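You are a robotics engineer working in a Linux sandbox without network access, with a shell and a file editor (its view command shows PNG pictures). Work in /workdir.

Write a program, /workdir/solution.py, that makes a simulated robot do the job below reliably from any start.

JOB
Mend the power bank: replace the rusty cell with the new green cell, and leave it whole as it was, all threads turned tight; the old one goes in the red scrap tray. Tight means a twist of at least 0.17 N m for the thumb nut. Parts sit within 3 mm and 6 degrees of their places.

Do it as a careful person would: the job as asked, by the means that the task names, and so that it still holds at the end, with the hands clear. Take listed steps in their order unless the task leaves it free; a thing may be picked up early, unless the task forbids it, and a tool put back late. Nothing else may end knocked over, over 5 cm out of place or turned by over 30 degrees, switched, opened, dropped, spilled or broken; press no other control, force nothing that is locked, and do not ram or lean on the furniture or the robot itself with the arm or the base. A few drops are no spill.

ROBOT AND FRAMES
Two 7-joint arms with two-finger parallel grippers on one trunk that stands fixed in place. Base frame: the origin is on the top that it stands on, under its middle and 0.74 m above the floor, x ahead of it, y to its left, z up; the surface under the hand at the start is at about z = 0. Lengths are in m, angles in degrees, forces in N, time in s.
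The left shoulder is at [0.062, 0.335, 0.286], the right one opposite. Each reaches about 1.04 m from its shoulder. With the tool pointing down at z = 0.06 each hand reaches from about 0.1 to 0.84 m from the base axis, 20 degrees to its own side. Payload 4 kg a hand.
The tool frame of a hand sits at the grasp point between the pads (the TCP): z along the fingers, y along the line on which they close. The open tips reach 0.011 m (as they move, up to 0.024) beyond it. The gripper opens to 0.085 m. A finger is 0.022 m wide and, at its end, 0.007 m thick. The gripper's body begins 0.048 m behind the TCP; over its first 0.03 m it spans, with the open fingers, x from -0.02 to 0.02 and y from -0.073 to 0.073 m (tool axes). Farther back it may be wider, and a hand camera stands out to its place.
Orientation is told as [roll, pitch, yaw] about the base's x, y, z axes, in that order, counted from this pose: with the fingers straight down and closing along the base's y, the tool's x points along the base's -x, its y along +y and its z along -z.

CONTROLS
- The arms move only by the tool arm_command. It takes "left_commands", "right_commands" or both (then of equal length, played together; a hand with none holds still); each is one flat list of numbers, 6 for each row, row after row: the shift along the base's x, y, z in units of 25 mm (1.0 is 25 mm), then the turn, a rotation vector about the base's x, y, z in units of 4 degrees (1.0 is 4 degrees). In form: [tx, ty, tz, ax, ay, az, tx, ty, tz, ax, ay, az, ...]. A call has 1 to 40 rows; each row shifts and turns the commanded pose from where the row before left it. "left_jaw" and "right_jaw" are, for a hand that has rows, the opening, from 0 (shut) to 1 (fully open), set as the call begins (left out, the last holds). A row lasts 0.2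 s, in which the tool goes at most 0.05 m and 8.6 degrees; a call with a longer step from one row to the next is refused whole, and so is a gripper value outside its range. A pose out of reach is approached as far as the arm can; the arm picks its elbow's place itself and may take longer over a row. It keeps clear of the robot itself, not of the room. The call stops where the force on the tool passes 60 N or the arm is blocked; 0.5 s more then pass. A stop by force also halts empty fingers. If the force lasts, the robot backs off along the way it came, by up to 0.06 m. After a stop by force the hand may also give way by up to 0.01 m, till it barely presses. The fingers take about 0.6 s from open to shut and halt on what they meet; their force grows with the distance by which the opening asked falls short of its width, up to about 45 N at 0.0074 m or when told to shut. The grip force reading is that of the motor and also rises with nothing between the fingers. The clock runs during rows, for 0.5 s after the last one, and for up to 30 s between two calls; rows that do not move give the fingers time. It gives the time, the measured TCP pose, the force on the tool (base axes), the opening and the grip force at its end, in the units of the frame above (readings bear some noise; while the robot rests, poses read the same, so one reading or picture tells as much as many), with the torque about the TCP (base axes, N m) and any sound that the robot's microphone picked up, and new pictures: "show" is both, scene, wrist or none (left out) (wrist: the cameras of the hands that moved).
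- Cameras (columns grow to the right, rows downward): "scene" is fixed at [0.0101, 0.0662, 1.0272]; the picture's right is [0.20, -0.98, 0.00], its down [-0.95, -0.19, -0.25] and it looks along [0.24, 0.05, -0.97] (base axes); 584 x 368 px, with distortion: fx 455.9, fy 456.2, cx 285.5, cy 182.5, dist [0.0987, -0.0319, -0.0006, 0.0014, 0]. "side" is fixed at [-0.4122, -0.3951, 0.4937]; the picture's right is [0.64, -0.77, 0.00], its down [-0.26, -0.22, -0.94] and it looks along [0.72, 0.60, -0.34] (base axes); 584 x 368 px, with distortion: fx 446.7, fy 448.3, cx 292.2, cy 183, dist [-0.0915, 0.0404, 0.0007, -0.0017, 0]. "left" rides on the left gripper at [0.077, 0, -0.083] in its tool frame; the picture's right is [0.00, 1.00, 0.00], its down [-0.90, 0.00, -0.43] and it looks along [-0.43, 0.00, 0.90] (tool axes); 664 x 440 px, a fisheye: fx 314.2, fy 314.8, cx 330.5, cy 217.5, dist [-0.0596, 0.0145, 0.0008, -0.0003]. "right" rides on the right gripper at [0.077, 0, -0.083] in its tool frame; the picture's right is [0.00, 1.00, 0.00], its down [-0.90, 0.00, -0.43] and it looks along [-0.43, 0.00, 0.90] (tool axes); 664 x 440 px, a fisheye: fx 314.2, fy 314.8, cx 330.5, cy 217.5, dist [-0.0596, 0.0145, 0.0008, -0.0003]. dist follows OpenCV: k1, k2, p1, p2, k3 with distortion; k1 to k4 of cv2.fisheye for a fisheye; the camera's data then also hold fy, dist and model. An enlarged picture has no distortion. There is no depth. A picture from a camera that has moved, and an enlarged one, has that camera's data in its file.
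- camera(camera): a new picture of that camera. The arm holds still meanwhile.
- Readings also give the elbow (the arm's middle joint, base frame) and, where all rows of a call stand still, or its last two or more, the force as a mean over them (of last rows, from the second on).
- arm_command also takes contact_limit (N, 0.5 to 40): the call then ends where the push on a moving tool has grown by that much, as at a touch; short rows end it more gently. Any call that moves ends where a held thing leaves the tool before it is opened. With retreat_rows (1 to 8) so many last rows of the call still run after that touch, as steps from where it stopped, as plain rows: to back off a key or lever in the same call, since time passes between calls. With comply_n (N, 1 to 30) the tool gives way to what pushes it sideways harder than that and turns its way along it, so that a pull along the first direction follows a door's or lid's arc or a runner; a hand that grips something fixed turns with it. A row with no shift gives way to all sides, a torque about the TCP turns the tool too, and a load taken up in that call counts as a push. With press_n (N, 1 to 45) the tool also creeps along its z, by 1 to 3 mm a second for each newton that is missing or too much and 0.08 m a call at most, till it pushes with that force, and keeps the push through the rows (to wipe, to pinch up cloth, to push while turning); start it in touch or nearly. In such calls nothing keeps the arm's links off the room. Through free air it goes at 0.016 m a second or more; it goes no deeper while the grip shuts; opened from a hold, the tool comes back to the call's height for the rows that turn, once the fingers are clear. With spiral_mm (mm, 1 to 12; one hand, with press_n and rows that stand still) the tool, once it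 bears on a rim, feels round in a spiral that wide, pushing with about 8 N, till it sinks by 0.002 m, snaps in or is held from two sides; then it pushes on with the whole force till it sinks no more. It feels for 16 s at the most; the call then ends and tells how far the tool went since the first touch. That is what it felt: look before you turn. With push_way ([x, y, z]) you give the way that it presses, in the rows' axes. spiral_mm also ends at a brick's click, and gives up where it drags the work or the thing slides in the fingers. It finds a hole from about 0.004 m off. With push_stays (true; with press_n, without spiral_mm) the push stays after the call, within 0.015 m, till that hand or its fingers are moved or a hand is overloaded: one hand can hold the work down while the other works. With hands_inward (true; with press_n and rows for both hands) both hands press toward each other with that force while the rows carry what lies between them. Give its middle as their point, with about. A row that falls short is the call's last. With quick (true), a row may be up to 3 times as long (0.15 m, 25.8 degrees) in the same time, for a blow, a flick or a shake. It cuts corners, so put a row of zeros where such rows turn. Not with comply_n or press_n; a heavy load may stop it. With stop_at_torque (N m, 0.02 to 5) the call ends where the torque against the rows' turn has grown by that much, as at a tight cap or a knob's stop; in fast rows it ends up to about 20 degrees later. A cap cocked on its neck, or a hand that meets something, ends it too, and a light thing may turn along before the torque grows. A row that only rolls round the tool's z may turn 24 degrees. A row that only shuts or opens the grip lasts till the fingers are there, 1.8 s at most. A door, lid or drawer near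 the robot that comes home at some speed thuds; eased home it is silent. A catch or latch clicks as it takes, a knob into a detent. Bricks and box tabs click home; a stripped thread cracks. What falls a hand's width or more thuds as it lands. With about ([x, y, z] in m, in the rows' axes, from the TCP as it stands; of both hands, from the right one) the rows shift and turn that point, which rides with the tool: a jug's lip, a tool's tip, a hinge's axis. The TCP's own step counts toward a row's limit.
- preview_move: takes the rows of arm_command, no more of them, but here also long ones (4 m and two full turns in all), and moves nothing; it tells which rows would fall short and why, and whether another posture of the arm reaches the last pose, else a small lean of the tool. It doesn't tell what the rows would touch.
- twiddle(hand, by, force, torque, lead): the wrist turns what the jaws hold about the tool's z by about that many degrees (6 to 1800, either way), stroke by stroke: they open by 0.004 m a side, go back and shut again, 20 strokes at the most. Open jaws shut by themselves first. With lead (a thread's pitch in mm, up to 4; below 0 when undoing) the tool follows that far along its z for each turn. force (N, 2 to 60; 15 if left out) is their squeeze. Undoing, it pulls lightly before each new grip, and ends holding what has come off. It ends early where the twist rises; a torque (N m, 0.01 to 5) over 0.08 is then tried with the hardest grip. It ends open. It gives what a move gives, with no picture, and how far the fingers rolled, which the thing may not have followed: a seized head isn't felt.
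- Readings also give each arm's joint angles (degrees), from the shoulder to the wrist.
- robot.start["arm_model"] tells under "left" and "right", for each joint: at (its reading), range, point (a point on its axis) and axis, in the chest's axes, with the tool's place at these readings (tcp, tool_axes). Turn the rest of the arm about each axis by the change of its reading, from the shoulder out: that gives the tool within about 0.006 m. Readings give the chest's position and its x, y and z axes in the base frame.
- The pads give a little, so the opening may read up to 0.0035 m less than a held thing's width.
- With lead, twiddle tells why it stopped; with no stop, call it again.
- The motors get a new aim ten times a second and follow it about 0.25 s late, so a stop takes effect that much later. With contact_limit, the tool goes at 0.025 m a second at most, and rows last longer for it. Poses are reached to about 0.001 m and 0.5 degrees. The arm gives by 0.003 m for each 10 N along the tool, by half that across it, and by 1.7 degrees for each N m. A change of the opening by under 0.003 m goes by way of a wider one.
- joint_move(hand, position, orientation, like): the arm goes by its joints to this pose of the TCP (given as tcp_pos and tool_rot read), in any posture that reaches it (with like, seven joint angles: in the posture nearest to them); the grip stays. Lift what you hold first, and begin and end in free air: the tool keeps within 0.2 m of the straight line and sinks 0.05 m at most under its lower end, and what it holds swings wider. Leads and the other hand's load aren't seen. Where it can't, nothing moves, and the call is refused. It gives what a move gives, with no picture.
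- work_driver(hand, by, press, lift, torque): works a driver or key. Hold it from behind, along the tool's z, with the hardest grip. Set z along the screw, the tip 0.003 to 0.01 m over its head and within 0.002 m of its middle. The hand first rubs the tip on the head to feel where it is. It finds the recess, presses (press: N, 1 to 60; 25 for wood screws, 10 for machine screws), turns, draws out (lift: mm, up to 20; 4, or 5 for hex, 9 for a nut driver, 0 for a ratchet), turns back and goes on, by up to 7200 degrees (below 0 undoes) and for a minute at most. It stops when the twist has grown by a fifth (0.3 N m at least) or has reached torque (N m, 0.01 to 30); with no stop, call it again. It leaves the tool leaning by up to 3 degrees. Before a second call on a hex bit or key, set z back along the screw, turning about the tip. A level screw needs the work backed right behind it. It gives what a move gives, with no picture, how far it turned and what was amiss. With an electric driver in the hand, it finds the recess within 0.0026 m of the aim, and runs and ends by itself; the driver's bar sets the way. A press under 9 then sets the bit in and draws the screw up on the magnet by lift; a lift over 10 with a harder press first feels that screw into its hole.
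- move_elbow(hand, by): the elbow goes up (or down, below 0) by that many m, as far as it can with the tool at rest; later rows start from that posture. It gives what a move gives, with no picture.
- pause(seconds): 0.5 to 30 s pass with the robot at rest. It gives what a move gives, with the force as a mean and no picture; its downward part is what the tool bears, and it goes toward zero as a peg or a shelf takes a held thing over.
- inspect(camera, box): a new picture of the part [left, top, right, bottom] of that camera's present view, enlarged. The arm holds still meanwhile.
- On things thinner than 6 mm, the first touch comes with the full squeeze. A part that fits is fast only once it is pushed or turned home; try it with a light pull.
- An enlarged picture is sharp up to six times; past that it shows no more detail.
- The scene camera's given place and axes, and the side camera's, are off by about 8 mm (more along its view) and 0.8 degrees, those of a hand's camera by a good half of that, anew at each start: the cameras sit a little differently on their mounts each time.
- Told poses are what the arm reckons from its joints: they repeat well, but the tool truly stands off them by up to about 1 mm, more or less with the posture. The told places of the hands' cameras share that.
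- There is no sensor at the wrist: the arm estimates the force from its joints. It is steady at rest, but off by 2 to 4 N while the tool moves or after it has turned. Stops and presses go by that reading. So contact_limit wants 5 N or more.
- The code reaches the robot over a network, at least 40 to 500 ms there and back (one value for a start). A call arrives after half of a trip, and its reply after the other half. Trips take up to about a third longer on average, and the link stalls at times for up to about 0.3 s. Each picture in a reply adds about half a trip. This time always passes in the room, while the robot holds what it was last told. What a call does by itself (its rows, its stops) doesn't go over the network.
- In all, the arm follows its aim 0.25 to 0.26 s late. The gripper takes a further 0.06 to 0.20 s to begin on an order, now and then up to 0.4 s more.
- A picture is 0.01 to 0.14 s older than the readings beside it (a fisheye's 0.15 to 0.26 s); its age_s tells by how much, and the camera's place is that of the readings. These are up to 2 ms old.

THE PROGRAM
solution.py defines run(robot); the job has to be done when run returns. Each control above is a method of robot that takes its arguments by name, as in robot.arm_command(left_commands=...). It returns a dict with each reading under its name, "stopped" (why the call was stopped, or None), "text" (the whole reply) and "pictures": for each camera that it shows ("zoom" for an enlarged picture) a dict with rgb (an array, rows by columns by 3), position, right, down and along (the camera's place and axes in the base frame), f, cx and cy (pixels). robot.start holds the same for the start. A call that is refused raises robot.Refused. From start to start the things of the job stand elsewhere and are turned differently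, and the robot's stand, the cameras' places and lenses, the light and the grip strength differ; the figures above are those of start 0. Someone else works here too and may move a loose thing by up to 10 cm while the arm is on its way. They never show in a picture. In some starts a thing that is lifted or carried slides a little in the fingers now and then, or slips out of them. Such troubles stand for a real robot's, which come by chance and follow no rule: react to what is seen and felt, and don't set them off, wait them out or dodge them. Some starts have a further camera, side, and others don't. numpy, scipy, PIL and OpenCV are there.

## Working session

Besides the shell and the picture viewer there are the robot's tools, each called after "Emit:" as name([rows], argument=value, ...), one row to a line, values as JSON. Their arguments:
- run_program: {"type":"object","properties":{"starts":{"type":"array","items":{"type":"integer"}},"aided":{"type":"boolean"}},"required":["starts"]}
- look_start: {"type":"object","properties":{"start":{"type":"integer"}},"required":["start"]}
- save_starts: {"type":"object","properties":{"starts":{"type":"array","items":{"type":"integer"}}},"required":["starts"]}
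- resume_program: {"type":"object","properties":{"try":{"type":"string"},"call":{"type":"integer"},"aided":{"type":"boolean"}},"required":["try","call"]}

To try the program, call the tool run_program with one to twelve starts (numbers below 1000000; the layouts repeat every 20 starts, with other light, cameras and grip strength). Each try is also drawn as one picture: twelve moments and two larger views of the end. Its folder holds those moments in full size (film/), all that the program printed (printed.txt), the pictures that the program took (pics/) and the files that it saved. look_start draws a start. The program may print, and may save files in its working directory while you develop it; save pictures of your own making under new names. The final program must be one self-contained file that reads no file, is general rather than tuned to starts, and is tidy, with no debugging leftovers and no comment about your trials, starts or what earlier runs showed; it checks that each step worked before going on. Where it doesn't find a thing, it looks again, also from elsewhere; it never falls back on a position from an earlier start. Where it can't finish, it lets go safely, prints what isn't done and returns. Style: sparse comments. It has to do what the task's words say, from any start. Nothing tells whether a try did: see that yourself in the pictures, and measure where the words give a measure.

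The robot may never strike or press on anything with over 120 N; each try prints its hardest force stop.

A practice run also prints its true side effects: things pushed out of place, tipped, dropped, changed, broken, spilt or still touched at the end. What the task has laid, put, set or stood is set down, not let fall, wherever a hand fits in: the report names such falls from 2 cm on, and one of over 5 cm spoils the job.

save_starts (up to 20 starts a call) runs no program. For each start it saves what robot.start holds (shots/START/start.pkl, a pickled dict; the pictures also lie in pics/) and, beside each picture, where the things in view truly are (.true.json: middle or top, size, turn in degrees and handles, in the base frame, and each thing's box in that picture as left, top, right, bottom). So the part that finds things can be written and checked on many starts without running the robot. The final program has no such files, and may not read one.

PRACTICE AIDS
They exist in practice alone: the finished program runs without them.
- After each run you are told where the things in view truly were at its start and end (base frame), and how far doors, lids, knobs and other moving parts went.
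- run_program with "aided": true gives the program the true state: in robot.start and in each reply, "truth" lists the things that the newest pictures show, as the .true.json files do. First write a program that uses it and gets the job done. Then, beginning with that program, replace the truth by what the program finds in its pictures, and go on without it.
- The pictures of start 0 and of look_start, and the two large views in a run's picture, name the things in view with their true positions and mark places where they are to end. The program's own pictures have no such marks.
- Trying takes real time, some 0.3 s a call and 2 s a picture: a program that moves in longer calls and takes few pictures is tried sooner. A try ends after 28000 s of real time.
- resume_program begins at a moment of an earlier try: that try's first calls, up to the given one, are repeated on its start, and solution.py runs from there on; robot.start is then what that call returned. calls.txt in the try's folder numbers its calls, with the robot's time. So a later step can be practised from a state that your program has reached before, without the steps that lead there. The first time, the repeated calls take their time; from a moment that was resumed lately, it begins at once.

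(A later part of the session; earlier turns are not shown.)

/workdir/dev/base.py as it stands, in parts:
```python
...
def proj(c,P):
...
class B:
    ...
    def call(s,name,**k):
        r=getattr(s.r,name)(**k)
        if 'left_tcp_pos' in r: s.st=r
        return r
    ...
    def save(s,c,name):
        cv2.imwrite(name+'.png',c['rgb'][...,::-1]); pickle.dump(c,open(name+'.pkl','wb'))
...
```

```bash
cd /workdir; for d in $(ls -d runs/* | tail -3); do echo $d; cat $d/printed.txt; done
```

```text
runs/004_start0
go right [ 0.228 -0.008  0.3  ] -> [0.2285, -0.0087, 0.2998] [0.1, -0.2, -90.2] F [-1.6, 0.6, -1.9] w 0.0851 [60.6, 8.7, -2.0, 98.4, 0.5, 73.0, 27.1] None
go right [ 0.228 -0.008  0.17 ] -> [0.228, -0.0069, 0.1709] [-0.2, 0.0, -90.2] F [-2.0, 0.6, -2.8] w 0.0361 [62.0, 17.6, -0.2, 113.4, -0.1, 49.0, 27.7] None
roll -148 t 7.8 [0.2275, -0.0064, 0.1707] [-0.4, 0.1, 121.7] F [-3.7, 0.8, -3.6] M [0.09, -0.35, 0.14] w 0.0361 0.1 [117.3, 42.8, 88.1, 115.4, -46.2, 70.0, -68.9] None real 7.8
roll 240 t 11.4 [0.2289, -0.0073, 0.1707] [0.2, 0.0, 2.2] F [1.1, -0.9, 0.0] M [0.19, -0.03, -0.15] w 0.0361 0.1 [12.1, 46.4, -83.5, 112.1, 49.8, 70.2, 67.8] None real 11.1
roll -240 t 16.1 [0.2285, -0.0074, 0.1711] [0.1, 0.1, 121.8] F [-3.3, 0.5, -2.1] M [0.15, -0.38, -0.12] w 0.0361 0.1 [46.6, 19.1, -20.0, 112.9, 8.5, 49.5, -129.3] None real 15.9
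roll 240 t 24.7 [0.2278, -0.007, 0.1705] [0.0, 0.2, 1.9] F [1.2, -0.5, -1.1] M [0.07, -0.02, -0.26] w 0.0361 0.0 [12.4, 45.8, -82.7, 111.8, 49.0, 69.8, 68.3] None real 22.4
row 1 steps farther than a row can; nothing moved
roll -240 t 28.6 [0.2274, -0.007, 0.1707] [-0.1, -0.1, 122.0] F [-3.7, 0.7, -2.8] M [0.16, -0.5, -0.11] w 0.0361 0.0 [116.8, 41.8, 86.8, 115.3, -45.4, 69.3, -69.5] None real 26.2
go right [ 0.228  -0.008   0.1245] -> [0.2288, -0.0082, 0.124] [0.1, 0.0, 122.1] F [-3.6, 1.4, -2.1] w 0.0361 [112.0, 42.8, 77.6, 119.1, -49.3, 61.1, -67.2] None
jaw t 30.8 [0.2286, -0.0083, 0.1243] [0.0, -0.1, 122.1] F [-3.8, 2.1, -2.7] M [0.02, -0.53, 0.12] w 0.0244 21.8 [112.1, 42.8, 77.7, 119.2, -49.4, 61.1, -67.2] None real 29.1
roll 240 t 34.2 [0.2296, -0.0084, 0.1255] [0.0, 0.1, 2.2] F [-0.6, -0.4, -1.0] M [0.08, -0.07, -0.23] w 0.0244 21.2 [13.9, 59.2, -88.2, 115.7, 62.3, 75.8, 56.6] None real 41.2
jaw t 35.8 [0.2289, -0.0084, 0.1251] [-0.1, -0.1, 2.1] F [0.6, 0.2, -0.2] M [-0.06, -0.06, -0.19] w 0.0328 0.0 [14.1, 59.0, -88.0, 115.7, 62.2, 75.7, 56.5] None real 43.4
roll -240 t 39.3 [0.2289, -0.008, 0.126] [-0.3, 0.0, 122.0] F [-2.8, 0.9, -2.8] M [-0.01, -0.3, 0.11] w 0.0328 0.2 [112.4, 42.6, 77.9, 119.2, -49.2, 60.9, -67.4] None real 46.3
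   T thumb nut [0.229, 0.127, 0.105] [0.025, 0.025, 0.013] -90.0 0 [0.098, 0.111]
   T thumb nut [0.229, -0.009, 0.105] [0.025, 0.025, 0.013] 151.0 0 [0.099, 0.112]
jaw t 40.7 [0.2287, -0.0083, 0.126] [-0.3, 0.0, 122.2] F [-2.7, 1.5, -3.2] M [-0.05, -0.29, 0.13] w 0.0249 22.1 [112.5, 42.5, 77.9, 119.2, -49.1, 60.8, -67.4] None real 51.0
roll 240 t 44.1 [0.2287, -0.0086, 0.1264] [0.2, -0.2, 1.9] F [-1.2, -1.8, -0.4] M [0.03, -0.14, -0.2] w 0.0249 21.8 [13.9, 58.8, -88.2, 116.1, 62.3, 75.4, 56.0] None real 61.7
jaw t 45.6 [0.2286, -0.0082, 0.1264] [0.1, -0.2, 1.9] F [0.3, 0.8, 0.6] M [-0.14, -0.18, -0.18] w 0.0337 0.0 [14.0, 58.7, -88.0, 115.9, 62.2, 75.4, 56.2] None real 64.4
roll -240 t 49.2 [0.2288, -0.0075, 0.1265] [-0.4, -0.2, 122.0] F [-2.2, 0.5, -2.3] M [0.1, -0.3, 0.01] w 0.0337 0.0 [112.5, 42.5, 78.0, 119.2, -49.3, 60.8, -67.4] None real 67.7
   T thumb nut [0.229, 0.128, 0.105] [0.025, 0.025, 0.013] -90.0 0 [0.098, 0.111]
   T thumb nut [0.229, -0.008, 0.106] [0.025, 0.025, 0.013] 29.0 0 [0.1, 0.113]
jaw t 50.6 [0.2289, -0.008, 0.1265] [-0.2, -0.2, 122.2] F [-1.8, 0.5, -2.2] M [0.12, -0.23, 0.02] w 0.0249 21.6 [112.4, 42.4, 77.9, 119.2, -49.1, 61.0, -67.3] None real 71.4
roll 240 t 54.0 [0.2292, -0.0085, 0.127] [0.2, -0.1, 2.1] F [-0.5, 1.3, -1.5] M [-0.04, -0.05, -0.1] w 0.0249 21.7 [13.7, 58.8, -88.3, 115.9, 62.2, 75.4, 56.5] None real 81.4
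jaw t 55.0 [0.2287, -0.0084, 0.127] [-0.3, -0.3, 2.0] F [-0.2, 0.9, -0.9] M [-0.1, -0.06, -0.17] w 0.0332 0.0 [14.2, 58.6, -87.9, 115.6, 61.9, 75.7, 56.5] None real 83.9
roll -240 t 58.6 [0.2288, -0.0075, 0.1278] [-0.3, -0.1, 121.9] F [-2.2, -0.9, -2.9] M [0.47, -0.32, -0.11] w 0.0332 0.1 [112.6, 42.5, 78.2, 119.0, -49.0, 61.2, -67.7] None real 86.2
   T thumb nut [0.229, 0.127, 0.105] [0.025, 0.025, 0.013] -90.0 0 [0.098, 0.111]
   T thumb nut [0.229, -0.009, 0.107] [0.025, 0.025, 0.013] -94.0 0 [0.1, 0.113]
runs/004_start3
go right [ 0.228 -0.008  0.3  ] -> [0.2274, -0.0079, 0.3001] [-0.1, -0.1, -90.2] F [-0.1, -1.7, -1.5] w 0.0853 [39.6, 10.3, -27.1, 97.7, 4.9, 73.3, 22.1] None
go right [ 0.228 -0.008  0.17 ] -> [0.2282, -0.0085, 0.1694] [0.2, 0.0, -90.1] F [-0.2, -2.0, -1.5] w 0.0364 [42.4, 19.8, -25.6, 113.2, 11.3, 49.4, 15.8] None
roll -148 t 6.9 [0.2283, -0.0078, 0.1704] [-0.2, -0.2, 121.9] F [0.7, -2.0, -1.3] M [0.4, 0.11, -0.35] w 0.0364 0.1 [116.8, 42.1, 87.3, 115.6, -45.9, 69.6, -68.8] None real 6.6
roll 240 t 10.5 [0.229, -0.0082, 0.1697] [0.1, -0.1, 2.1] F [0.1, -1.2, -1.5] M [0.33, 0.19, 0.14] w 0.0364 0.0 [12.1, 46.7, -83.9, 112.3, 50.3, 70.6, 67.2] None real 10.7
roll -240 t 15.1 [0.2285, -0.0079, 0.1703] [0.0, -0.1, 121.9] F [1.9, -1.4, -2.2] M [0.16, 0.33, -0.04] w 0.0364 0.1 [44.9, 19.3, -22.0, 113.1, 9.3, 49.3, -129.9] None real 14.5
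roll 240 t 23.7 [0.2286, -0.0077, 0.1702] [0.1, -0.1, 2.2] F [-0.2, -0.6, -0.2] M [0.1, -0.07, -0.24] w 0.0364 0.1 [12.2, 46.3, -83.5, 112.2, 49.9, 70.2, 67.6] None real 22.4
row 1 steps farther than a row can; nothing moved
roll -240 t 27.2 [0.2285, -0.0079, 0.1708] [-0.1, 0.0, 121.8] F [-0.9, 0.2, -3.4] M [0.05, -0.18, -0.23] w 0.0364 0.0 [116.8, 42.5, 87.7, 115.4, -46.0, 70.0, -68.7] None real 25.9
go right [ 0.228  -0.008   0.1245] -> [0.2275, -0.0085, 0.1234] [0.3, -0.1, 122.2] F [0.3, -2.0, -1.7] w 0.0364 [112.2, 43.7, 78.4, 119.1, -50.1, 62.1, -66.4] None
jaw t 29.4 [0.2279, -0.0085, 0.1237] [0.2, -0.1, 122.1] F [-1.0, -2.6, -0.8] M [0.34, -0.04, -0.16] w 0.0245 16.9 [112.2, 43.6, 78.5, 119.1, -50.1, 62.0, -66.3] None real 28.9
roll 240 t 32.8 [0.2288, -0.0083, 0.1243] [0.2, 0.0, 2.0] F [-1.0, 0.3, -4.8] M [0.26, -0.1, -0.12] w 0.0245 16.3 [13.8, 58.5, -87.5, 116.0, 62.2, 74.6, 56.6] None real 41.2
jaw t 33.8 [0.2282, -0.0077, 0.125] [0.3, -0.1, 2.1] F [0.6, -1.4, -2.3] M [0.25, 0.2, 0.0] w 0.0326 0.0 [13.9, 58.3, -87.5, 116.1, 62.1, 74.4, 56.6] None real 42.7
roll -240 t 37.3 [0.2279, -0.0074, 0.1248] [-0.2, -0.2, 122.0] F [-0.6, -1.7, -1.6] M [0.21, -0.17, -0.1] w 0.0326 0.1 [112.6, 43.4, 78.7, 119.3, -50.2, 61.7, -66.6] None real 46.7
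   T thumb nut [0.229, 0.128, 0.105] [0.025, 0.025, 0.013] -90.0 0 [0.098, 0.111]
   T thumb nut [0.229, -0.008, 0.105] [0.025, 0.025, 0.013] 150.0 0 [0.099, 0.112]
jaw t 38.5 [0.2282, -0.0076, 0.1249] [-0.1, -0.2, 122.1] F [-1.0, -2.6, -2.7] M [0.23, -0.21, -0.06] w 0.0248 16.5 [112.5, 43.3, 78.6, 119.2, -50.1, 61.7, -66.5] None real 51.6
roll 240 t 41.8 [0.2286, -0.0078, 0.1255] [0.2, -0.3, 2.3] F [0.2, -1.5, -4.1] M [0.65, -0.07, -0.16] w 0.0248 16.0 [14.0, 58.3, -87.6, 116.0, 62.1, 74.8, 56.7] None real 61.3
jaw t 43.0 [0.2285, -0.0079, 0.1262] [0.2, -0.1, 2.2] F [0.1, -1.3, -1.3] M [0.22, 0.05, -0.12] w 0.0337 0.0 [13.9, 58.2, -87.6, 115.9, 61.9, 74.7, 56.8] None real 63.0
roll -240 t 47.1 [0.2279, -0.0093, 0.1255] [0.0, 0.0, 122.3] F [-1.0, -3.0, -1.0] M [0.43, -0.04, -0.05] w 0.0337 0.1 [112.7, 43.3, 78.7, 119.3, -49.7, 61.7, -66.6] None real 66.4
   T thumb nut [0.228, 0.128, 0.105] [0.025, 0.025, 0.013] -90.0 0 [0.098, 0.111]
   T thumb nut [0.227, -0.008, 0.106] [0.025, 0.025, 0.013] 30.0 0 [0.1, 0.113]
jaw t 49.2 [0.2279, -0.0085, 0.1258] [0.0, 0.0, 122.3] F [1.0, -2.7, -0.8] M [0.38, 0.2, -0.03] w 0.0248 20.0 [112.6, 43.3, 78.7, 119.1, -49.7, 61.8, -66.6] None real 71.5
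roll 240 t 52.6 [0.2286, -0.0085, 0.1261] [0.3, -0.3, 1.9] F [-1.3, -1.7, -0.4] M [0.26, -0.08, -0.15] w 0.0248 20.0 [13.9, 58.0, -87.4, 116.2, 62.0, 74.4, 56.5] None real 81.7
jaw t 54.1 [0.2283, -0.0083, 0.1272] [0.2, -0.2, 2.0] F [-0.7, -1.4, -1.2] M [0.21, -0.06, -0.21] w 0.0333 0.0 [13.9, 57.8, -87.4, 115.9, 61.6, 74.5, 56.8] None real 83.6
roll -240 t 57.6 [0.2283, -0.0074, 0.1267] [-0.3, 0.2, 121.9] F [1.0, -2.3, 0.2] M [0.36, 0.06, -0.18] w 0.0333 0.0 [113.0, 43.4, 79.0, 119.0, -49.6, 61.9, -67.2] None real 86.3
   T thumb nut [0.229, 0.128, 0.105] [0.025, 0.025, 0.013] -90.0 0 [0.098, 0.111]
   T thumb nut [0.229, -0.008, 0.107] [0.025, 0.025, 0.013] -92.0 0 [0.1, 0.113]
runs/004_start5
go right [ 0.228 -0.008  0.3  ] -> [0.227, -0.008, 0.3007] [0.1, -0.2, -89.8] F [-0.5, -6.7, 1.9] w 0.0853 [41.6, 10.1, -24.9, 97.7, 4.7, 73.4, 22.7] None
go right [ 0.228 -0.008  0.17 ] -> [0.2285, -0.008, 0.1698] [-0.1, 0.1, -90.1] F [0.4, -7.6, 0.4] w 0.0359 [43.6, 19.5, -23.6, 113.1, 10.0, 49.3, 17.3] None
roll -148 t 7.4 [0.2282, -0.0076, 0.1699] [-0.3, 0.1, 121.8] F [-3.6, -6.3, 2.4] M [0.66, -0.43, 0.44] w 0.0359 0.1 [115.4, 36.0, 79.7, 115.5, -40.1, 63.3, -75.8] None real 7.3
roll 240 t 11.0 [0.2291, -0.0078, 0.1699] [0.0, 0.1, 2.2] F [-2.1, -1.5, -1.5] M [0.2, -0.2, 0.16] w 0.0359 0.1 [12.2, 53.7, -91.0, 112.0, 55.4, 77.9, 61.5] None real 11.1
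roll -240 t 15.5 [0.2293, -0.007, 0.1699] [-0.2, -0.2, 121.9] F [-1.2, -6.2, 1.1] M [0.91, -0.05, 0.36] w 0.0359 0.0 [38.8, 20.5, -30.1, 112.9, 13.3, 49.6, -134.1] None real 15.4
roll 240 t 24.1 [0.229, -0.0072, 0.1695] [0.2, 0.2, 2.1] F [0.8, -2.3, -1.5] M [0.33, 0.1, 0.18] w 0.0359 0.0 [12.0, 53.7, -91.0, 112.1, 55.4, 77.6, 61.4] None real 21.9
row 1 steps farther than a row can; nothing moved
roll -240 t 27.6 [0.2284, -0.0063, 0.1697] [-0.3, 0.3, 122.1] F [-0.7, -7.7, 2.3] M [1.03, -0.03, 0.44] w 0.0359 0.1 [115.5, 36.3, 79.7, 115.3, -40.2, 63.6, -75.6] None real 25.1
go right [ 0.228  -0.008   0.1245] -> [0.2286, -0.0096, 0.1241] [0.1, 0.0, 122.0] F [0.3, -7.9, 1.0] w 0.0359 [110.5, 39.5, 73.2, 119.2, -46.2, 57.6, -70.6] None
jaw t 29.7 [0.2287, -0.0096, 0.1244] [0.0, 0.0, 122.0] F [1.3, -8.6, 1.7] M [1.22, 0.3, 0.35] w 0.0244 20.4 [110.6, 39.5, 73.3, 119.3, -46.2, 57.6, -70.6] None real 27.7
roll 240 t 33.0 [0.2288, -0.0089, 0.1259] [0.4, 0.0, 2.2] F [-1.2, 0.2, -2.3] M [0.53, -0.08, 0.11] w 0.0244 20.8 [13.8, 62.4, -91.7, 116.2, 64.5, 79.2, 54.1] None real 38.9
jaw t 34.0 [0.2287, -0.0088, 0.126] [-0.2, -0.1, 2.1] F [-0.5, -2.0, -2.0] M [0.31, -0.11, 0.09] w 0.0328 0.0 [14.2, 62.2, -91.3, 115.8, 64.1, 79.5, 54.3] None real 40.9
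roll -240 t 37.5 [0.2282, -0.0093, 0.1252] [-0.2, -0.1, 121.9] F [-0.9, -7.5, 2.4] M [0.95, -0.03, 0.33] w 0.0328 0.0 [111.0, 39.6, 73.9, 119.4, -46.6, 57.7, -70.4] None real 44.1
   T thumb nut [0.229, 0.127, 0.105] [0.025, 0.025, 0.013] -90.0 0 [0.098, 0.111]
   T thumb nut [0.228, -0.009, 0.105] [0.025, 0.025, 0.013] 151.0 0 [0.099, 0.112]
jaw t 38.6 [0.2285, -0.0091, 0.1256] [-0.1, -0.2, 122.0] F [-1.7, -7.1, 2.9] M [0.89, -0.15, 0.37] w 0.0248 21.0 [110.9, 39.5, 73.8, 119.3, -46.5, 57.7, -70.3] None real 48.5
roll 240 t 41.9 [0.2292, -0.0088, 0.1264] [0.2, 0.1, 2.2] F [-1.2, 1.9, -1.1] M [0.11, 0.04, 0.0] w 0.0248 21.4 [13.8, 62.3, -91.6, 115.9, 64.2, 79.4, 54.5] None real 57.4
jaw t 43.1 [0.2285, -0.0094, 0.1267] [0.2, 0.0, 2.2] F [1.3, -2.1, -3.2] M [0.23, 0.27, 0.05] w 0.0336 0.1 [13.8, 62.1, -91.5, 116.1, 64.1, 79.2, 54.4] None real 59.3
roll -240 t 46.5 [0.2286, -0.0088, 0.1264] [-0.3, -0.1, 122.1] F [-0.1, -8.5, 0.9] M [0.99, 0.23, 0.43] w 0.0336 0.1 [111.2, 39.6, 74.1, 119.3, -46.4, 57.8, -70.4] None real 63.3
   T thumb nut [0.229, 0.127, 0.105] [0.025, 0.025, 0.013] -90.0 0 [0.098, 0.111]
   T thumb nut [0.229, -0.009, 0.106] [0.025, 0.025, 0.013] 30.0 0 [0.1, 0.113]
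jaw t 47.8 [0.2287, -0.0091, 0.1266] [-0.2, -0.1, 122.2] F [0.8, -8.3, 2.6] M [0.99, 0.33, 0.39] w 0.0248 24.7 [111.2, 39.5, 74.0, 119.3, -46.3, 57.8, -70.4] None real 67.1
roll 240 t 51.3 [0.2293, -0.0088, 0.1278] [0.1, -0.2, 2.0] F [-0.1, -0.1, -1.2] M [0.09, -0.1, 0.01] w 0.0248 24.7 [13.9, 61.9, -91.5, 115.9, 64.1, 79.4, 54.2] None real 76.8
jaw t 52.3 [0.2285, -0.0092, 0.1274] [0.1, 0.2, 1.9] F [1.0, -0.3, -1.4] M [0.0, 0.18, 0.07] w 0.0332 0.0 [13.8, 62.0, -91.5, 115.7, 63.7, 79.3, 54.5] None real 79.2
roll -240 t 55.7 [0.2277, -0.0086, 0.1279] [-0.2, 0.3, 122.1] F [0.0, -8.1, 0.2] M [1.1, 0.08, 0.34] w 0.0332 0.0 [111.6, 39.6, 74.3, 119.0, -45.9, 58.1, -71.1] None real 83.0
   T thumb nut [0.229, 0.127, 0.105] [0.025, 0.025, 0.013] -90.0 0 [0.098, 0.111]
   T thumb nut [0.229, -0.009, 0.107] [0.025, 0.025, 0.013] -92.0 0 [0.1, 0.113]
```

```bash
cd /workdir; cat >> dev/base.py <<'EOF'
T0=time.time()
def tr(r,*names):
    for t in r.get('truth') or []:
        if any(n in t['name'] for n in names): print('   T',t['name'],t.get('centre'),t['size'],t['yaw'],t.get('tilt'),t.get('foot_top_z'))
def rep(tag,r,h):
    print(tag,'t',r['time'],r[h+'_tcp_pos'],r[h+'_tool_rot'],'F',r[h+'_contact_force'],'M',r[h+'_moment'],'w',r[h+'_grip_width'],r[h+'_finger_force'],np.round(r[h+'_joint angles']).astype(int).tolist(),r['stopped'] or '',{k:v for k,v in r.items() if k not in('truth','pictures','text','time','stopped','chest position','chest axes') and not k.startswith(('left_','right_'))} or '')
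class H:
    def __init__(s,b,h): s.b=b; s.h=h; s.sync(); s.quiet=False
    def sync(s):
        s.p=np.array(s.b.st[s.h+'_tcp_pos']); s.yaw=s.b.st[s.h+'_tool_rot'][2]
    def rows(s,rows,w=None,tag='',**k):
        a={s.h+'_commands':[float(x) for r in rows for x in r]}
        if w is not None: a[s.h+'_jaw']=min(1,w/.085)
        r=s.b.call('arm_command',**a,**k)
        if not s.quiet: rep(tag,r,s.h)
        return r
    def go(s,p=None,yaw=None,w=None,step=.04,rstep=8,hold=0,**k):
        d=np.zeros(3) if p is None else np.array(p)-s.p
        a=0 if yaw is None else yaw-s.yaw
        n=int(max(1,np.ceil(np.linalg.norm(d)/step),np.ceil(abs(a)/rstep)))
        r=s.rows([list(d/n/.025)+[0,0,a/n/4]]*n+[[0]*6]*hold,w,'go %s'%np.round(s.p+d,4),**k)
        s.p=s.p+d; s.yaw+=a
        if r['stopped']: s.p=np.array(r[s.h+'_tcp_pos'])
        return r
    def by(s,d,**k): return s.go(s.p+np.array(d),**k)
    def jaw(s,w): return s.rows([[0]*6],w,'jaw')
    def look(s,name,P=None,half=80,*names):
        q=s.b.r.camera(camera=s.h); c=q['pictures'][s.h]; s.b.save(c,name); tr(q,*names)
        if P is not None:
            u,v=proj(c,P)[0]
            z=s.b.r.inspect(camera=s.h,box=[int(max(0,u-half)),int(max(0,v-half)),int(min(664,u+half)),int(min(440,v+half))])['pictures']['zoom']; s.b.save(z,name+'z')
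        return q
EOF
cat dev/base.py > solution.py; cat >> solution.py <<'EOF'
def run(robot):
    b=B(robot); h=H(b,'right')
    h.go([.228,-.008,.30],yaw=-90)
    h.go([.228,-.008,.17],w=.035)
    for i in range(3): rep('pause',b.call('pause',seconds=1),'right')
    for i in range(3): h.go()
    for i in range(3): h.go(hold=5)
    for i in range(4): h.by([.0005,0,0])
    h.by([-.002,0,0])
    for k,y in enumerate([-.008,.128]):
        h.go([.228,y,.17],w=.035); h.go(yaw=-210,rstep=16)
        h.go([.228,y,.1245])
        h.quiet=True
        for i in range(11):
            if i: h.jaw(.033); h.go(yaw=-210,rstep=20)
            h.jaw(.020)
            h.go(h.p+[0,0,.0008*240/360*(i<10)],yaw=30,rstep=20)
        h.quiet=False
        h.go(yaw=-90,rstep=20) if 0 else None
        h.by([0,0,.012],step=.003,contact_limit=8)
        h.by([0,0,.04]); h.go(yaw=-90,rstep=16)
        h.look('nut%d'%k,h.p-[0,0,.03],80,'nut')
        h.go([.2+.06*k,-.12,.18]); h.go([.2+.06*k,-.12,.04]); h.go([.2+.06*k,-.12,.02],contact_limit=5,step=.003)
        h.jaw(.04); h.by([0,0,.04]); h.look('nutp%d'%k,h.p-[0,0,.06],80,'nut'); h.by([0,0,.12])
    h.go([.228,.06,.2],w=.07); h.look('hood',[.228,.06,.1],150,'hood','bank')
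EOF
```

```text
(no output)
```

Emit:
run_program(starts=[3,6,13,19], aided=true)

```text
start 3: the program ran to its end; ended at 265 s after 135 calls; force stops 1, the hardest at 60 N; side effects: none; picture: runs/005_start3/film.png
truly, at the start (base frame, m): green cell middle [0.353, 0.054, 0.033], turned -60.0 degrees; yellow hood middle [0.228, 0.06, 0.075], turned -90.0 degrees; thumb nut middle [0.228, 0.128, 0.105], turned -90.0 degrees; thumb nut middle [0.228, -0.008, 0.105], turned -90.0 degrees; scrap top [0.318, -0.19, 0.004], turned -90.0 degrees; leaflet middle [0.587, 0.03, 0.133], turned -93.0 degrees; ring binder middle [0.588, -0.49, 0.159], turned -90.0 degrees; red scrap tray middle [0.318, -0.19, 0.012], turned -90.0 degrees; power bank middle [0.212, 0.06, 0.056], turned -90.0 degrees; magnifying glass middle [0.618, 0.48, 0.009], turned -65.0 degrees
truly, at the end (base frame, m): green cell middle [0.353, 0.054, 0.033], turned -60.0 degrees; blue contact board middle [0.228, 0.059, 0.087], turned -89.0 degrees; yellow hood middle [0.228, 0.059, 0.075], turned -90.0 degrees; thumb nut middle [0.26, -0.121, 0.007], turned -102.0 degrees; thumb nut middle [0.199, -0.121, 0.007], turned -91.0 degrees; scrap top [0.32, -0.193, 0.004], turned -90.0 degrees; power bank middle [0.212, 0.06, 0.056], turned -90.0 degrees; leaflet middle [0.587, 0.03, 0.133], turned -93.0 degrees; red scrap tray middle [0.32, -0.193, 0.012], turned -90.0 degrees; magnifying glass middle [0.618, 0.48, 0.009], turned -65.0 degrees
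06] w 0.0245 18.8 [57, 28, 14, 135, -19, 19, 63] stopped in row 4 (right hand): the force on the tool passed its limit at 60 N (the readings are from after the stop); the commanded pose is now the measured one {"right joints allow a turn about the tool's z of": [300.0, -210.0], 'stops so far': '1, the hardest at 60 N', 'stopped in row 4 (right hand)': 'the force on the tool passed its limit at 60 N (the readings are from after the stop); the commanded pose is now the measured one'}
go [ 0.26 -0.12  0.02] t 258.2 [0.2593, -0.1206, 0.0248] [0.0, -0.6, -90.3] F [1.3, 2.6, 1.8] M [-0.37, 0.56, 0.01] w 0.0245 17.9 [54, 32, 10, 136, -21, 14, 64] stopped in row 10 (right hand): the force on the tool changed by as much as was asked; the commanded pose now lies on the row's line, as far along as the tool got {"right joints allow a turn about the tool's z of": [300.0, -210.0], 'stops so far': '1, the hardest at 60 N', 'stopped in row 10 (right hand)': "the force on the tool changed by as much as was asked; the commanded pose now lies on the row's line, as far along as the tool got"}
jaw t 259.4 [0.2595, -0.1203, 0.0248] [-0.1, -0.6, -89.8] F [-0.3, 1.0, -0.6] M [-0.1, 0.25, -0.05] w 0.0405 0.0 [54, 32, 10, 136, -20, 14, 65]  {"right joints allow a turn about the tool's z of": [300.0, -210.0], 'stops so far': '1, the hardest at 60 N'}
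go [ 0.2593 -0.1206  0.0648] t 260.2 [0.2598, -0.1203, 0.0644] [0.0, -0.5, -89.8] F [3.3, 0.9, -1.7] M [0.01, 0.62, 0.07] w 0.0405 0.0 [58, 25, 16, 134, -16, 22, 61]  {"right joints allow a turn about the tool's z of": [300.0, -210.0], 'stops so far': '1, the hardest at 60 N'}
   T thumb nut [0.26, -0.121, 0.007] [0.025, 0.025, 0.013] -102.0 0 [0.0, 0.013]
   T thumb nut [0.199, -0.121, 0.007] [0.025, 0.025, 0.013] -91.0 0 [0.0, 0.013]
go [ 0.2593 -0.1206  0.1848] t 261.8 [0.2594, -0.1198, 0.1849] [0.0, -0.4, -89.8] F [-1.4, 0.6, -0.2] M [-0.1, -0.04, 0.06] w 0.0408 0.0 [66, 8, 22, 124, -3, 49, 48]  {"right joints allow a turn about the tool's z of": [310.0, -130.0], 'stops so far': '1, the hardest at 60 N'}
go [0.228 0.06  0.2  ] t 264.2 [0.2291, 0.0605, 0.1996] [0.0, -0.4, -89.8] F [0.2, 1.9, -0.9] M [-0.33, 0.22, -0.02] w 0.0704 0.0 [79, 23, 17, 100, -7, 59, 31]  {"right joints allow a turn about the tool's z of": [240.0, -220.0], 'stops so far': '1, the hardest at 60 N'}
   T yellow hood [0.228, 0.059, 0.075] [0.16, 0.044, 0.046] -90.0 0 [0.052, 0.099]
   T power bank [0.212, 0.06, 0.056] [0.16, 0.076, 0.104] -90.0 0 [0.004, 0.108]

start 6: the program ran to its end; ended at 288 s after 135 calls; force stops 1, the hardest at 60 N; side effects: none; picture: runs/005_start6/film.png
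truly, at the start (base frame, m): green cell middle [0.371, 0.011, 0.033], turned -139.0 degrees; yellow hood middle [0.228, 0.06, 0.075], turned -90.0 degrees; thumb nut middle [0.228, 0.128, 0.105], turned -90.0 degrees; thumb nut middle [0.228, -0.008, 0.105], turned -90.0 degrees; scrap top [0.318, -0.19, 0.004], turned -90.0 degrees; leaflet middle [0.537, -0.036, 0.133], turned -87.0 degrees; red scrap tray middle [0.318, -0.19, 0.012], turned -90.0 degrees; ring binder middle [0.588, -0.49, 0.159], turned -90.0 degrees; power bank middle [0.212, 0.06, 0.056], turned -90.0 degrees
truly, at the end (base frame, m): green cell middle [0.371, 0.011, 0.033], turned -139.0 degrees; blue contact board middle [0.228, 0.059, 0.087], turned -91.0 degrees; yellow hood middle [0.228, 0.059, 0.075], turned -90.0 degrees; thumb nut middle [0.26, -0.12, 0.007], turned -98.0 degrees; thumb nut middle [0.201, -0.119, 0.007], turned -96.0 degrees; scrap top [0.32, -0.193, 0.004], turned -90.0 degrees; power bank middle [0.212, 0.06, 0.056], turned -90.0 degrees; red scrap tray middle [0.32, -0.193, 0.012], turned -90.0 degrees; leaflet middle [0.537, -0.036, 0.133], turned -87.0 degrees
49, 0.58, 0.17] w 0.0248 15.5 [56, 28, 13, 135, -20, 19, 64] stopped in row 4 (right hand): the force on the tool passed its limit at 60 N (the readings are from after the stop); the commanded pose is now the measured one {"right joints allow a turn about the tool's z of": [300.0, -210.0], 'stops so far': '1, the hardest at 60 N', 'stopped in row 4 (right hand)': 'the force on the tool passed its limit at 60 N (the readings are from after the stop); the commanded pose is now the measured one'}
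go [ 0.26 -0.12  0.02] t 280.1 [0.2595, -0.1201, 0.0243] [-0.3, -0.4, -90.4] F [0.2, 0.1, -0.1] M [-0.1, 0.12, 0.13] w 0.0248 15.9 [53, 32, 9, 136, -22, 14, 65] stopped in row 10 (right hand): the force on the tool changed by as much as was asked; the commanded pose now lies on the row's line, as far along as the tool got {"right joints allow a turn about the tool's z of": [300.0, -210.0], 'stops so far': '1, the hardest at 60 N', 'stopped in row 10 (right hand)': "the force on the tool changed by as much as was asked; the commanded pose now lies on the row's line, as far along as the tool got"}
jaw t 281.2 [0.26, -0.1196, 0.0242] [-0.3, -0.3, -90.4] F [0.2, 0.5, -1.0] M [-0.14, 0.09, 0.14] w 0.04 0.1 [53, 32, 9, 136, -22, 14, 65]  {"right joints allow a turn about the tool's z of": [300.0, -210.0], 'stops so far': '1, the hardest at 60 N'}
go [ 0.2595 -0.1201  0.0643] t 282.2 [0.2605, -0.1208, 0.0645] [-0.3, -0.2, -90.4] F [0.9, 1.2, -2.4] M [-0.09, 0.31, -0.04] w 0.04 0.1 [58, 25, 15, 134, -17, 23, 62]  {"right joints allow a turn about the tool's z of": [300.0, -210.0], 'stops so far': '1, the hardest at 60 N'}
   T thumb nut [0.26, -0.12, 0.007] [0.025, 0.025, 0.013] -98.0 0 [0.0, 0.013]
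   T thumb nut [0.201, -0.119, 0.007] [0.025, 0.025, 0.013] -96.0 0 [0.0, 0.013]
go [ 0.2595 -0.1201  0.1843] t 284.4 [0.2601, -0.1205, 0.185] [-0.2, -0.1, -90.4] F [0.5, 1.6, -1.9] M [-0.21, 0.12, -0.16] w 0.04 0.0 [66, 8, 22, 125, -4, 49, 48]  {"right joints allow a turn about the tool's z of": [310.0, -130.0], 'stops so far': '1, the hardest at 60 N'}
go [0.228 0.06  0.2  ] t 286.9 [0.2291, 0.059, 0.1998] [-0.2, -0.5, -90.1] F [1.2, 1.5, -2.4] M [-0.34, 0.28, 0.02] w 0.07 0.0 [79, 22, 17, 100, -8, 59, 31]  {"right joints allow a turn about the tool's z of": [240.0, -220.0], 'stops so far': '1, the hardest at 60 N'}
   T yellow hood [0.228, 0.059, 0.075] [0.16, 0.044, 0.046] -90.0 0 [0.052, 0.099]
   T power bank [0.212, 0.06, 0.056] [0.16, 0.076, 0.104] -90.0 0 [0.004, 0.108]

start 13: the program ran to its end; ended at 268 s after 135 calls; force stops 0; side effects: none; picture: runs/005_start13/film.png
truly, at the start (base frame, m): green cell middle [0.345, 0.134, 0.033], turned 20.0 degrees; yellow hood middle [0.228, 0.06, 0.075], turned -90.0 degrees; thumb nut middle [0.228, 0.128, 0.105], turned -90.0 degrees; thumb nut middle [0.228, -0.008, 0.105], turned -90.0 degrees; scrap top [0.318, -0.19, 0.004], turned -90.0 degrees; leaflet middle [0.54, 0.001, 0.133], turned -95.0 degrees; red scrap tray middle [0.318, -0.19, 0.012], turned -90.0 degrees; power bank middle [0.212, 0.06, 0.056], turned -90.0 degrees; ring binder middle [0.588, -0.49, 0.159], turned -90.0 degrees; magnifying glass middle [0.618, 0.48, 0.009], turned -65.0 degrees
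truly, at the end (base frame, m): green cell middle [0.345, 0.134, 0.033], turned 20.0 degrees; blue contact board middle [0.227, 0.059, 0.087], turned -90.0 degrees; yellow hood middle [0.227, 0.058, 0.075], turned -90.0 degrees; thumb nut middle [0.259, -0.12, 0.007], turned -91.0 degrees; thumb nut middle [0.2, -0.12, 0.007], turned -95.0 degrees; scrap top [0.319, -0.19, 0.004], turned -91.0 degrees; power bank middle [0.211, 0.059, 0.056], turned -90.0 degrees; leaflet middle [0.54, 0.001, 0.133], turned -95.0 degrees; red scrap tray middle [0.319, -0.19, 0.012], turned -91.0 degrees; magnifying glass middle [0.618, 0.48, 0.009], turned -65.0 degrees
 29]  {"right joints allow a turn about the tool's z of": [210.0, -210.0]}
   T thumb nut [0.226, 0.128, 0.162] [0.025, 0.025, 0.013] -90.0 0 [0.155, 0.168]
   T thumb nut [0.2, -0.12, 0.007] [0.025, 0.025, 0.013] -95.0 0 [0.0, 0.013]
go [ 0.26 -0.12  0.18] t 258.1 [0.2595, -0.1202, 0.1748] [-0.1, -0.3, -90.1] F [-0.8, -1.3, -3.3] M [-0.33, 0.17, -0.13] w 0.0248 18.4 [66, 9, 22, 126, -4, 47, 49]  {"right joints allow a turn about the tool's z of": [310.0, -130.0]}
go [ 0.26 -0.12  0.04] t 259.5 [0.259, -0.1195, 0.0468] [0.8, -0.5, -90.2] F [-5.2, -2.4, 32.1] M [-0.57, -0.15, -0.16] w 0.0248 18.8 [58, 28, 14, 136, -19, 18, 62]  {"right joints allow a turn about the tool's z of": [300.0, -210.0]}
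go [ 0.26 -0.12  0.02] t 260.5 [0.2597, -0.1193, 0.0477] [0.7, -0.2, -90.4] F [-2.5, -1.9, 5.1] M [0.03, -0.37, -0.12] w 0.0248 18.5 [57, 28, 13, 136, -19, 18, 62] stopped in row 2 (right hand): the force on the tool changed by as much as was asked; the commanded pose now lies on the row's line, as far along as the tool got {"right joints allow a turn about the tool's z of": [300.0, -210.0], 'stopped in row 2 (right hand)': "the force on the tool changed by as much as was asked; the commanded pose now lies on the row's line, as far along as the tool got"}
jaw t 262.4 [0.2598, -0.1193, 0.0477] [0.6, -0.1, -90.3] F [-1.8, 0.0, -0.3] M [-0.11, -0.21, -0.09] w 0.04 0.1 [57, 28, 13, 136, -19, 18, 63]  {"right joints allow a turn about the tool's z of": [300.0, -210.0]}
go [ 0.2597 -0.1193  0.0877] t 263.2 [0.2601, -0.1202, 0.0875] [0.0, 0.1, -89.8] F [-1.9, 1.5, -0.9] M [-0.26, -0.23, -0.18] w 0.04 0.2 [58, 21, 15, 133, -12, 27, 57]  {"right joints allow a turn about the tool's z of": [300.0, -210.0]}
   T thumb nut [0.259, -0.12, 0.007] [0.025, 0.025, 0.013] -91.0 0 [0.0, 0.013]
   T thumb nut [0.2, -0.12, 0.007] [0.025, 0.025, 0.013] -95.0 0 [0.0, 0.013]
go [ 0.2597 -0.1193  0.2077] t 264.8 [0.2593, -0.1209, 0.2066] [0.0, 0.1, -89.9] F [-1.9, 0.0, -2.4] M [0.11, -0.18, -0.13] w 0.04 0.2 [62, 5, 18, 122, -2, 53, 46]  {"right joints allow a turn about the tool's z of": [220.0, -130.0]}
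go [0.228 0.06  0.2  ] t 267.2 [0.2287, 0.0583, 0.1999] [0.0, 0.0, -89.9] F [0.3, 1.0, -0.8] M [-0.23, 0.09, -0.11] w 0.07 0.1 [75, 22, 12, 100, -5, 58, 29]  {"right joints allow a turn about the tool's z of": [240.0, -220.0]}
   T yellow hood [0.227, 0.058, 0.075] [0.16, 0.044, 0.046] -90.0 0 [0.052, 0.099]
   T power bank [0.211, 0.059, 0.056] [0.16, 0.076, 0.104] -90.0 0 [0.004, 0.108]

start 19: the program ran to its end; ended at 277 s after 135 calls; force stops 0; side effects: none; picture: runs/005_start19/film.png
truly, at the start (base frame, m): green cell middle [0.341, 0.162, 0.033], turned 123.0 degrees; yellow hood middle [0.228, 0.06, 0.075], turned -90.0 degrees; thumb nut middle [0.228, 0.128, 0.105], turned -90.0 degrees; thumb nut middle [0.228, -0.008, 0.105], turned -90.0 degrees; scrap top [0.318, -0.19, 0.004], turned -90.0 degrees; leaflet middle [0.558, 0.033, 0.133], turned -90.0 degrees; red scrap tray middle [0.318, -0.19, 0.012], turned -90.0 degrees; power bank middle [0.212, 0.06, 0.056], turned -90.0 degrees; magnifying glass middle [0.618, 0.48, 0.009], turned -65.0 degrees; ring binder middle [0.588, -0.49, 0.159], turned -90.0 degrees
truly, at the end (base frame, m): green cell middle [0.341, 0.162, 0.033], turned 123.0 degrees; blue contact board middle [0.228, 0.059, 0.087], turned -90.0 degrees; yellow hood middle [0.228, 0.059, 0.075], turned -90.0 degrees; thumb nut middle [0.26, -0.121, 0.007], turned -95.0 degrees; thumb nut middle [0.198, -0.119, 0.007], turned -99.0 degrees; scrap top [0.319, -0.191, 0.004], turned -90.0 degrees; power bank middle [0.212, 0.059, 0.056], turned -90.0 degrees; red scrap tray middle [0.319, -0.191, 0.012], turned -90.0 degrees; leaflet middle [0.558, 0.033, 0.133], turned -90.0 degrees;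 magnifying glass middle [0.618, 0.48, 0.009], turned -65.0 degrees
10, 60, 29]  {"right joints allow a turn about the tool's z of": [210.0, -210.0]}
   T thumb nut [0.227, 0.127, 0.163] [0.025, 0.025, 0.013] -95.0 0 [0.156, 0.169]
   T thumb nut [0.198, -0.119, 0.007] [0.025, 0.025, 0.013] -99.0 0 [0.0, 0.013]
go [ 0.26 -0.12  0.18] t 265.9 [0.2597, -0.1206, 0.1744] [0.1, 0.0, -90.0] F [-4.3, -1.3, 1.2] M [-0.05, -0.61, -0.29] w 0.0248 21.6 [66, 8, 22, 126, -4, 46, 49]  {"right joints allow a turn about the tool's z of": [310.0, -130.0]}
go [ 0.26 -0.12  0.04] t 267.4 [0.2599, -0.1196, 0.0465] [1.2, -0.2, -90.1] F [-5.0, -1.8, 36.5] M [-0.59, -0.73, -0.38] w 0.0248 21.7 [58, 28, 14, 136, -20, 17, 64]  {"right joints allow a turn about the tool's z of": [300.0, -210.0]}
go [ 0.26 -0.12  0.02] t 268.6 [0.2598, -0.1202, 0.0474] [0.8, 0.1, -90.3] F [0.0, -2.7, 4.6] M [0.23, 0.05, 0.04] w 0.0248 21.5 [57, 28, 14, 136, -20, 17, 64] stopped in row 2 (right hand): the force on the tool changed by as much as was asked; the commanded pose now lies on the row's line, as far along as the tool got {"right joints allow a turn about the tool's z of": [300.0, -210.0], 'stopped in row 2 (right hand)': "the force on the tool changed by as much as was asked; the commanded pose now lies on the row's line, as far along as the tool got"}
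jaw t 270.6 [0.2599, -0.1204, 0.0474] [0.7, 0.1, -90.3] F [0.2, -3.0, -1.3] M [0.33, 0.1, 0.03] w 0.04 0.0 [57, 28, 14, 136, -20, 17, 64]  {"right joints allow a turn about the tool's z of": [300.0, -210.0]}
go [ 0.2598 -0.1202  0.0874] t 271.7 [0.2599, -0.12, 0.0863] [0.0, 0.0, -90.1] F [0.8, -0.8, 0.0] M [-0.05, 0.01, 0.06] w 0.04 0.1 [61, 22, 19, 133, -15, 27, 60]  {"right joints allow a turn about the tool's z of": [300.0, -210.0]}
   T thumb nut [0.26, -0.121, 0.007] [0.025, 0.025, 0.013] -95.0 0 [0.0, 0.013]
   T thumb nut [0.198, -0.119, 0.007] [0.025, 0.025, 0.013] -99.0 0 [0.0, 0.013]
go [ 0.2598 -0.1202  0.2074] t 273.8 [0.2595, -0.1208, 0.2066] [0.1, 0.1, -90.2] F [-0.7, -1.2, -2.1] M [0.16, -0.13, -0.09] w 0.04 0.0 [67, 5, 23, 122, -2, 53, 47]  {"right joints allow a turn about the tool's z of": [310.0, -130.0]}
go [0.228 0.06  0.2  ] t 276.3 [0.2285, 0.0592, 0.1985] [0.0, -0.1, -90.1] F [-0.8, -3.9, -1.0] M [0.5, -0.03, 0.06] w 0.07 0.0 [80, 22, 18, 101, -8, 58, 31]  {"right joints allow a turn about the tool's z of": [240.0, -220.0]}
   T yellow hood [0.228, 0.059, 0.075] [0.16, 0.044, 0.046] -90.0 0 [0.052, 0.099]
   T power bank [0.212, 0.059, 0.056] [0.16, 0.076, 0.104] -90.0 0 [0.004, 0.108]
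```

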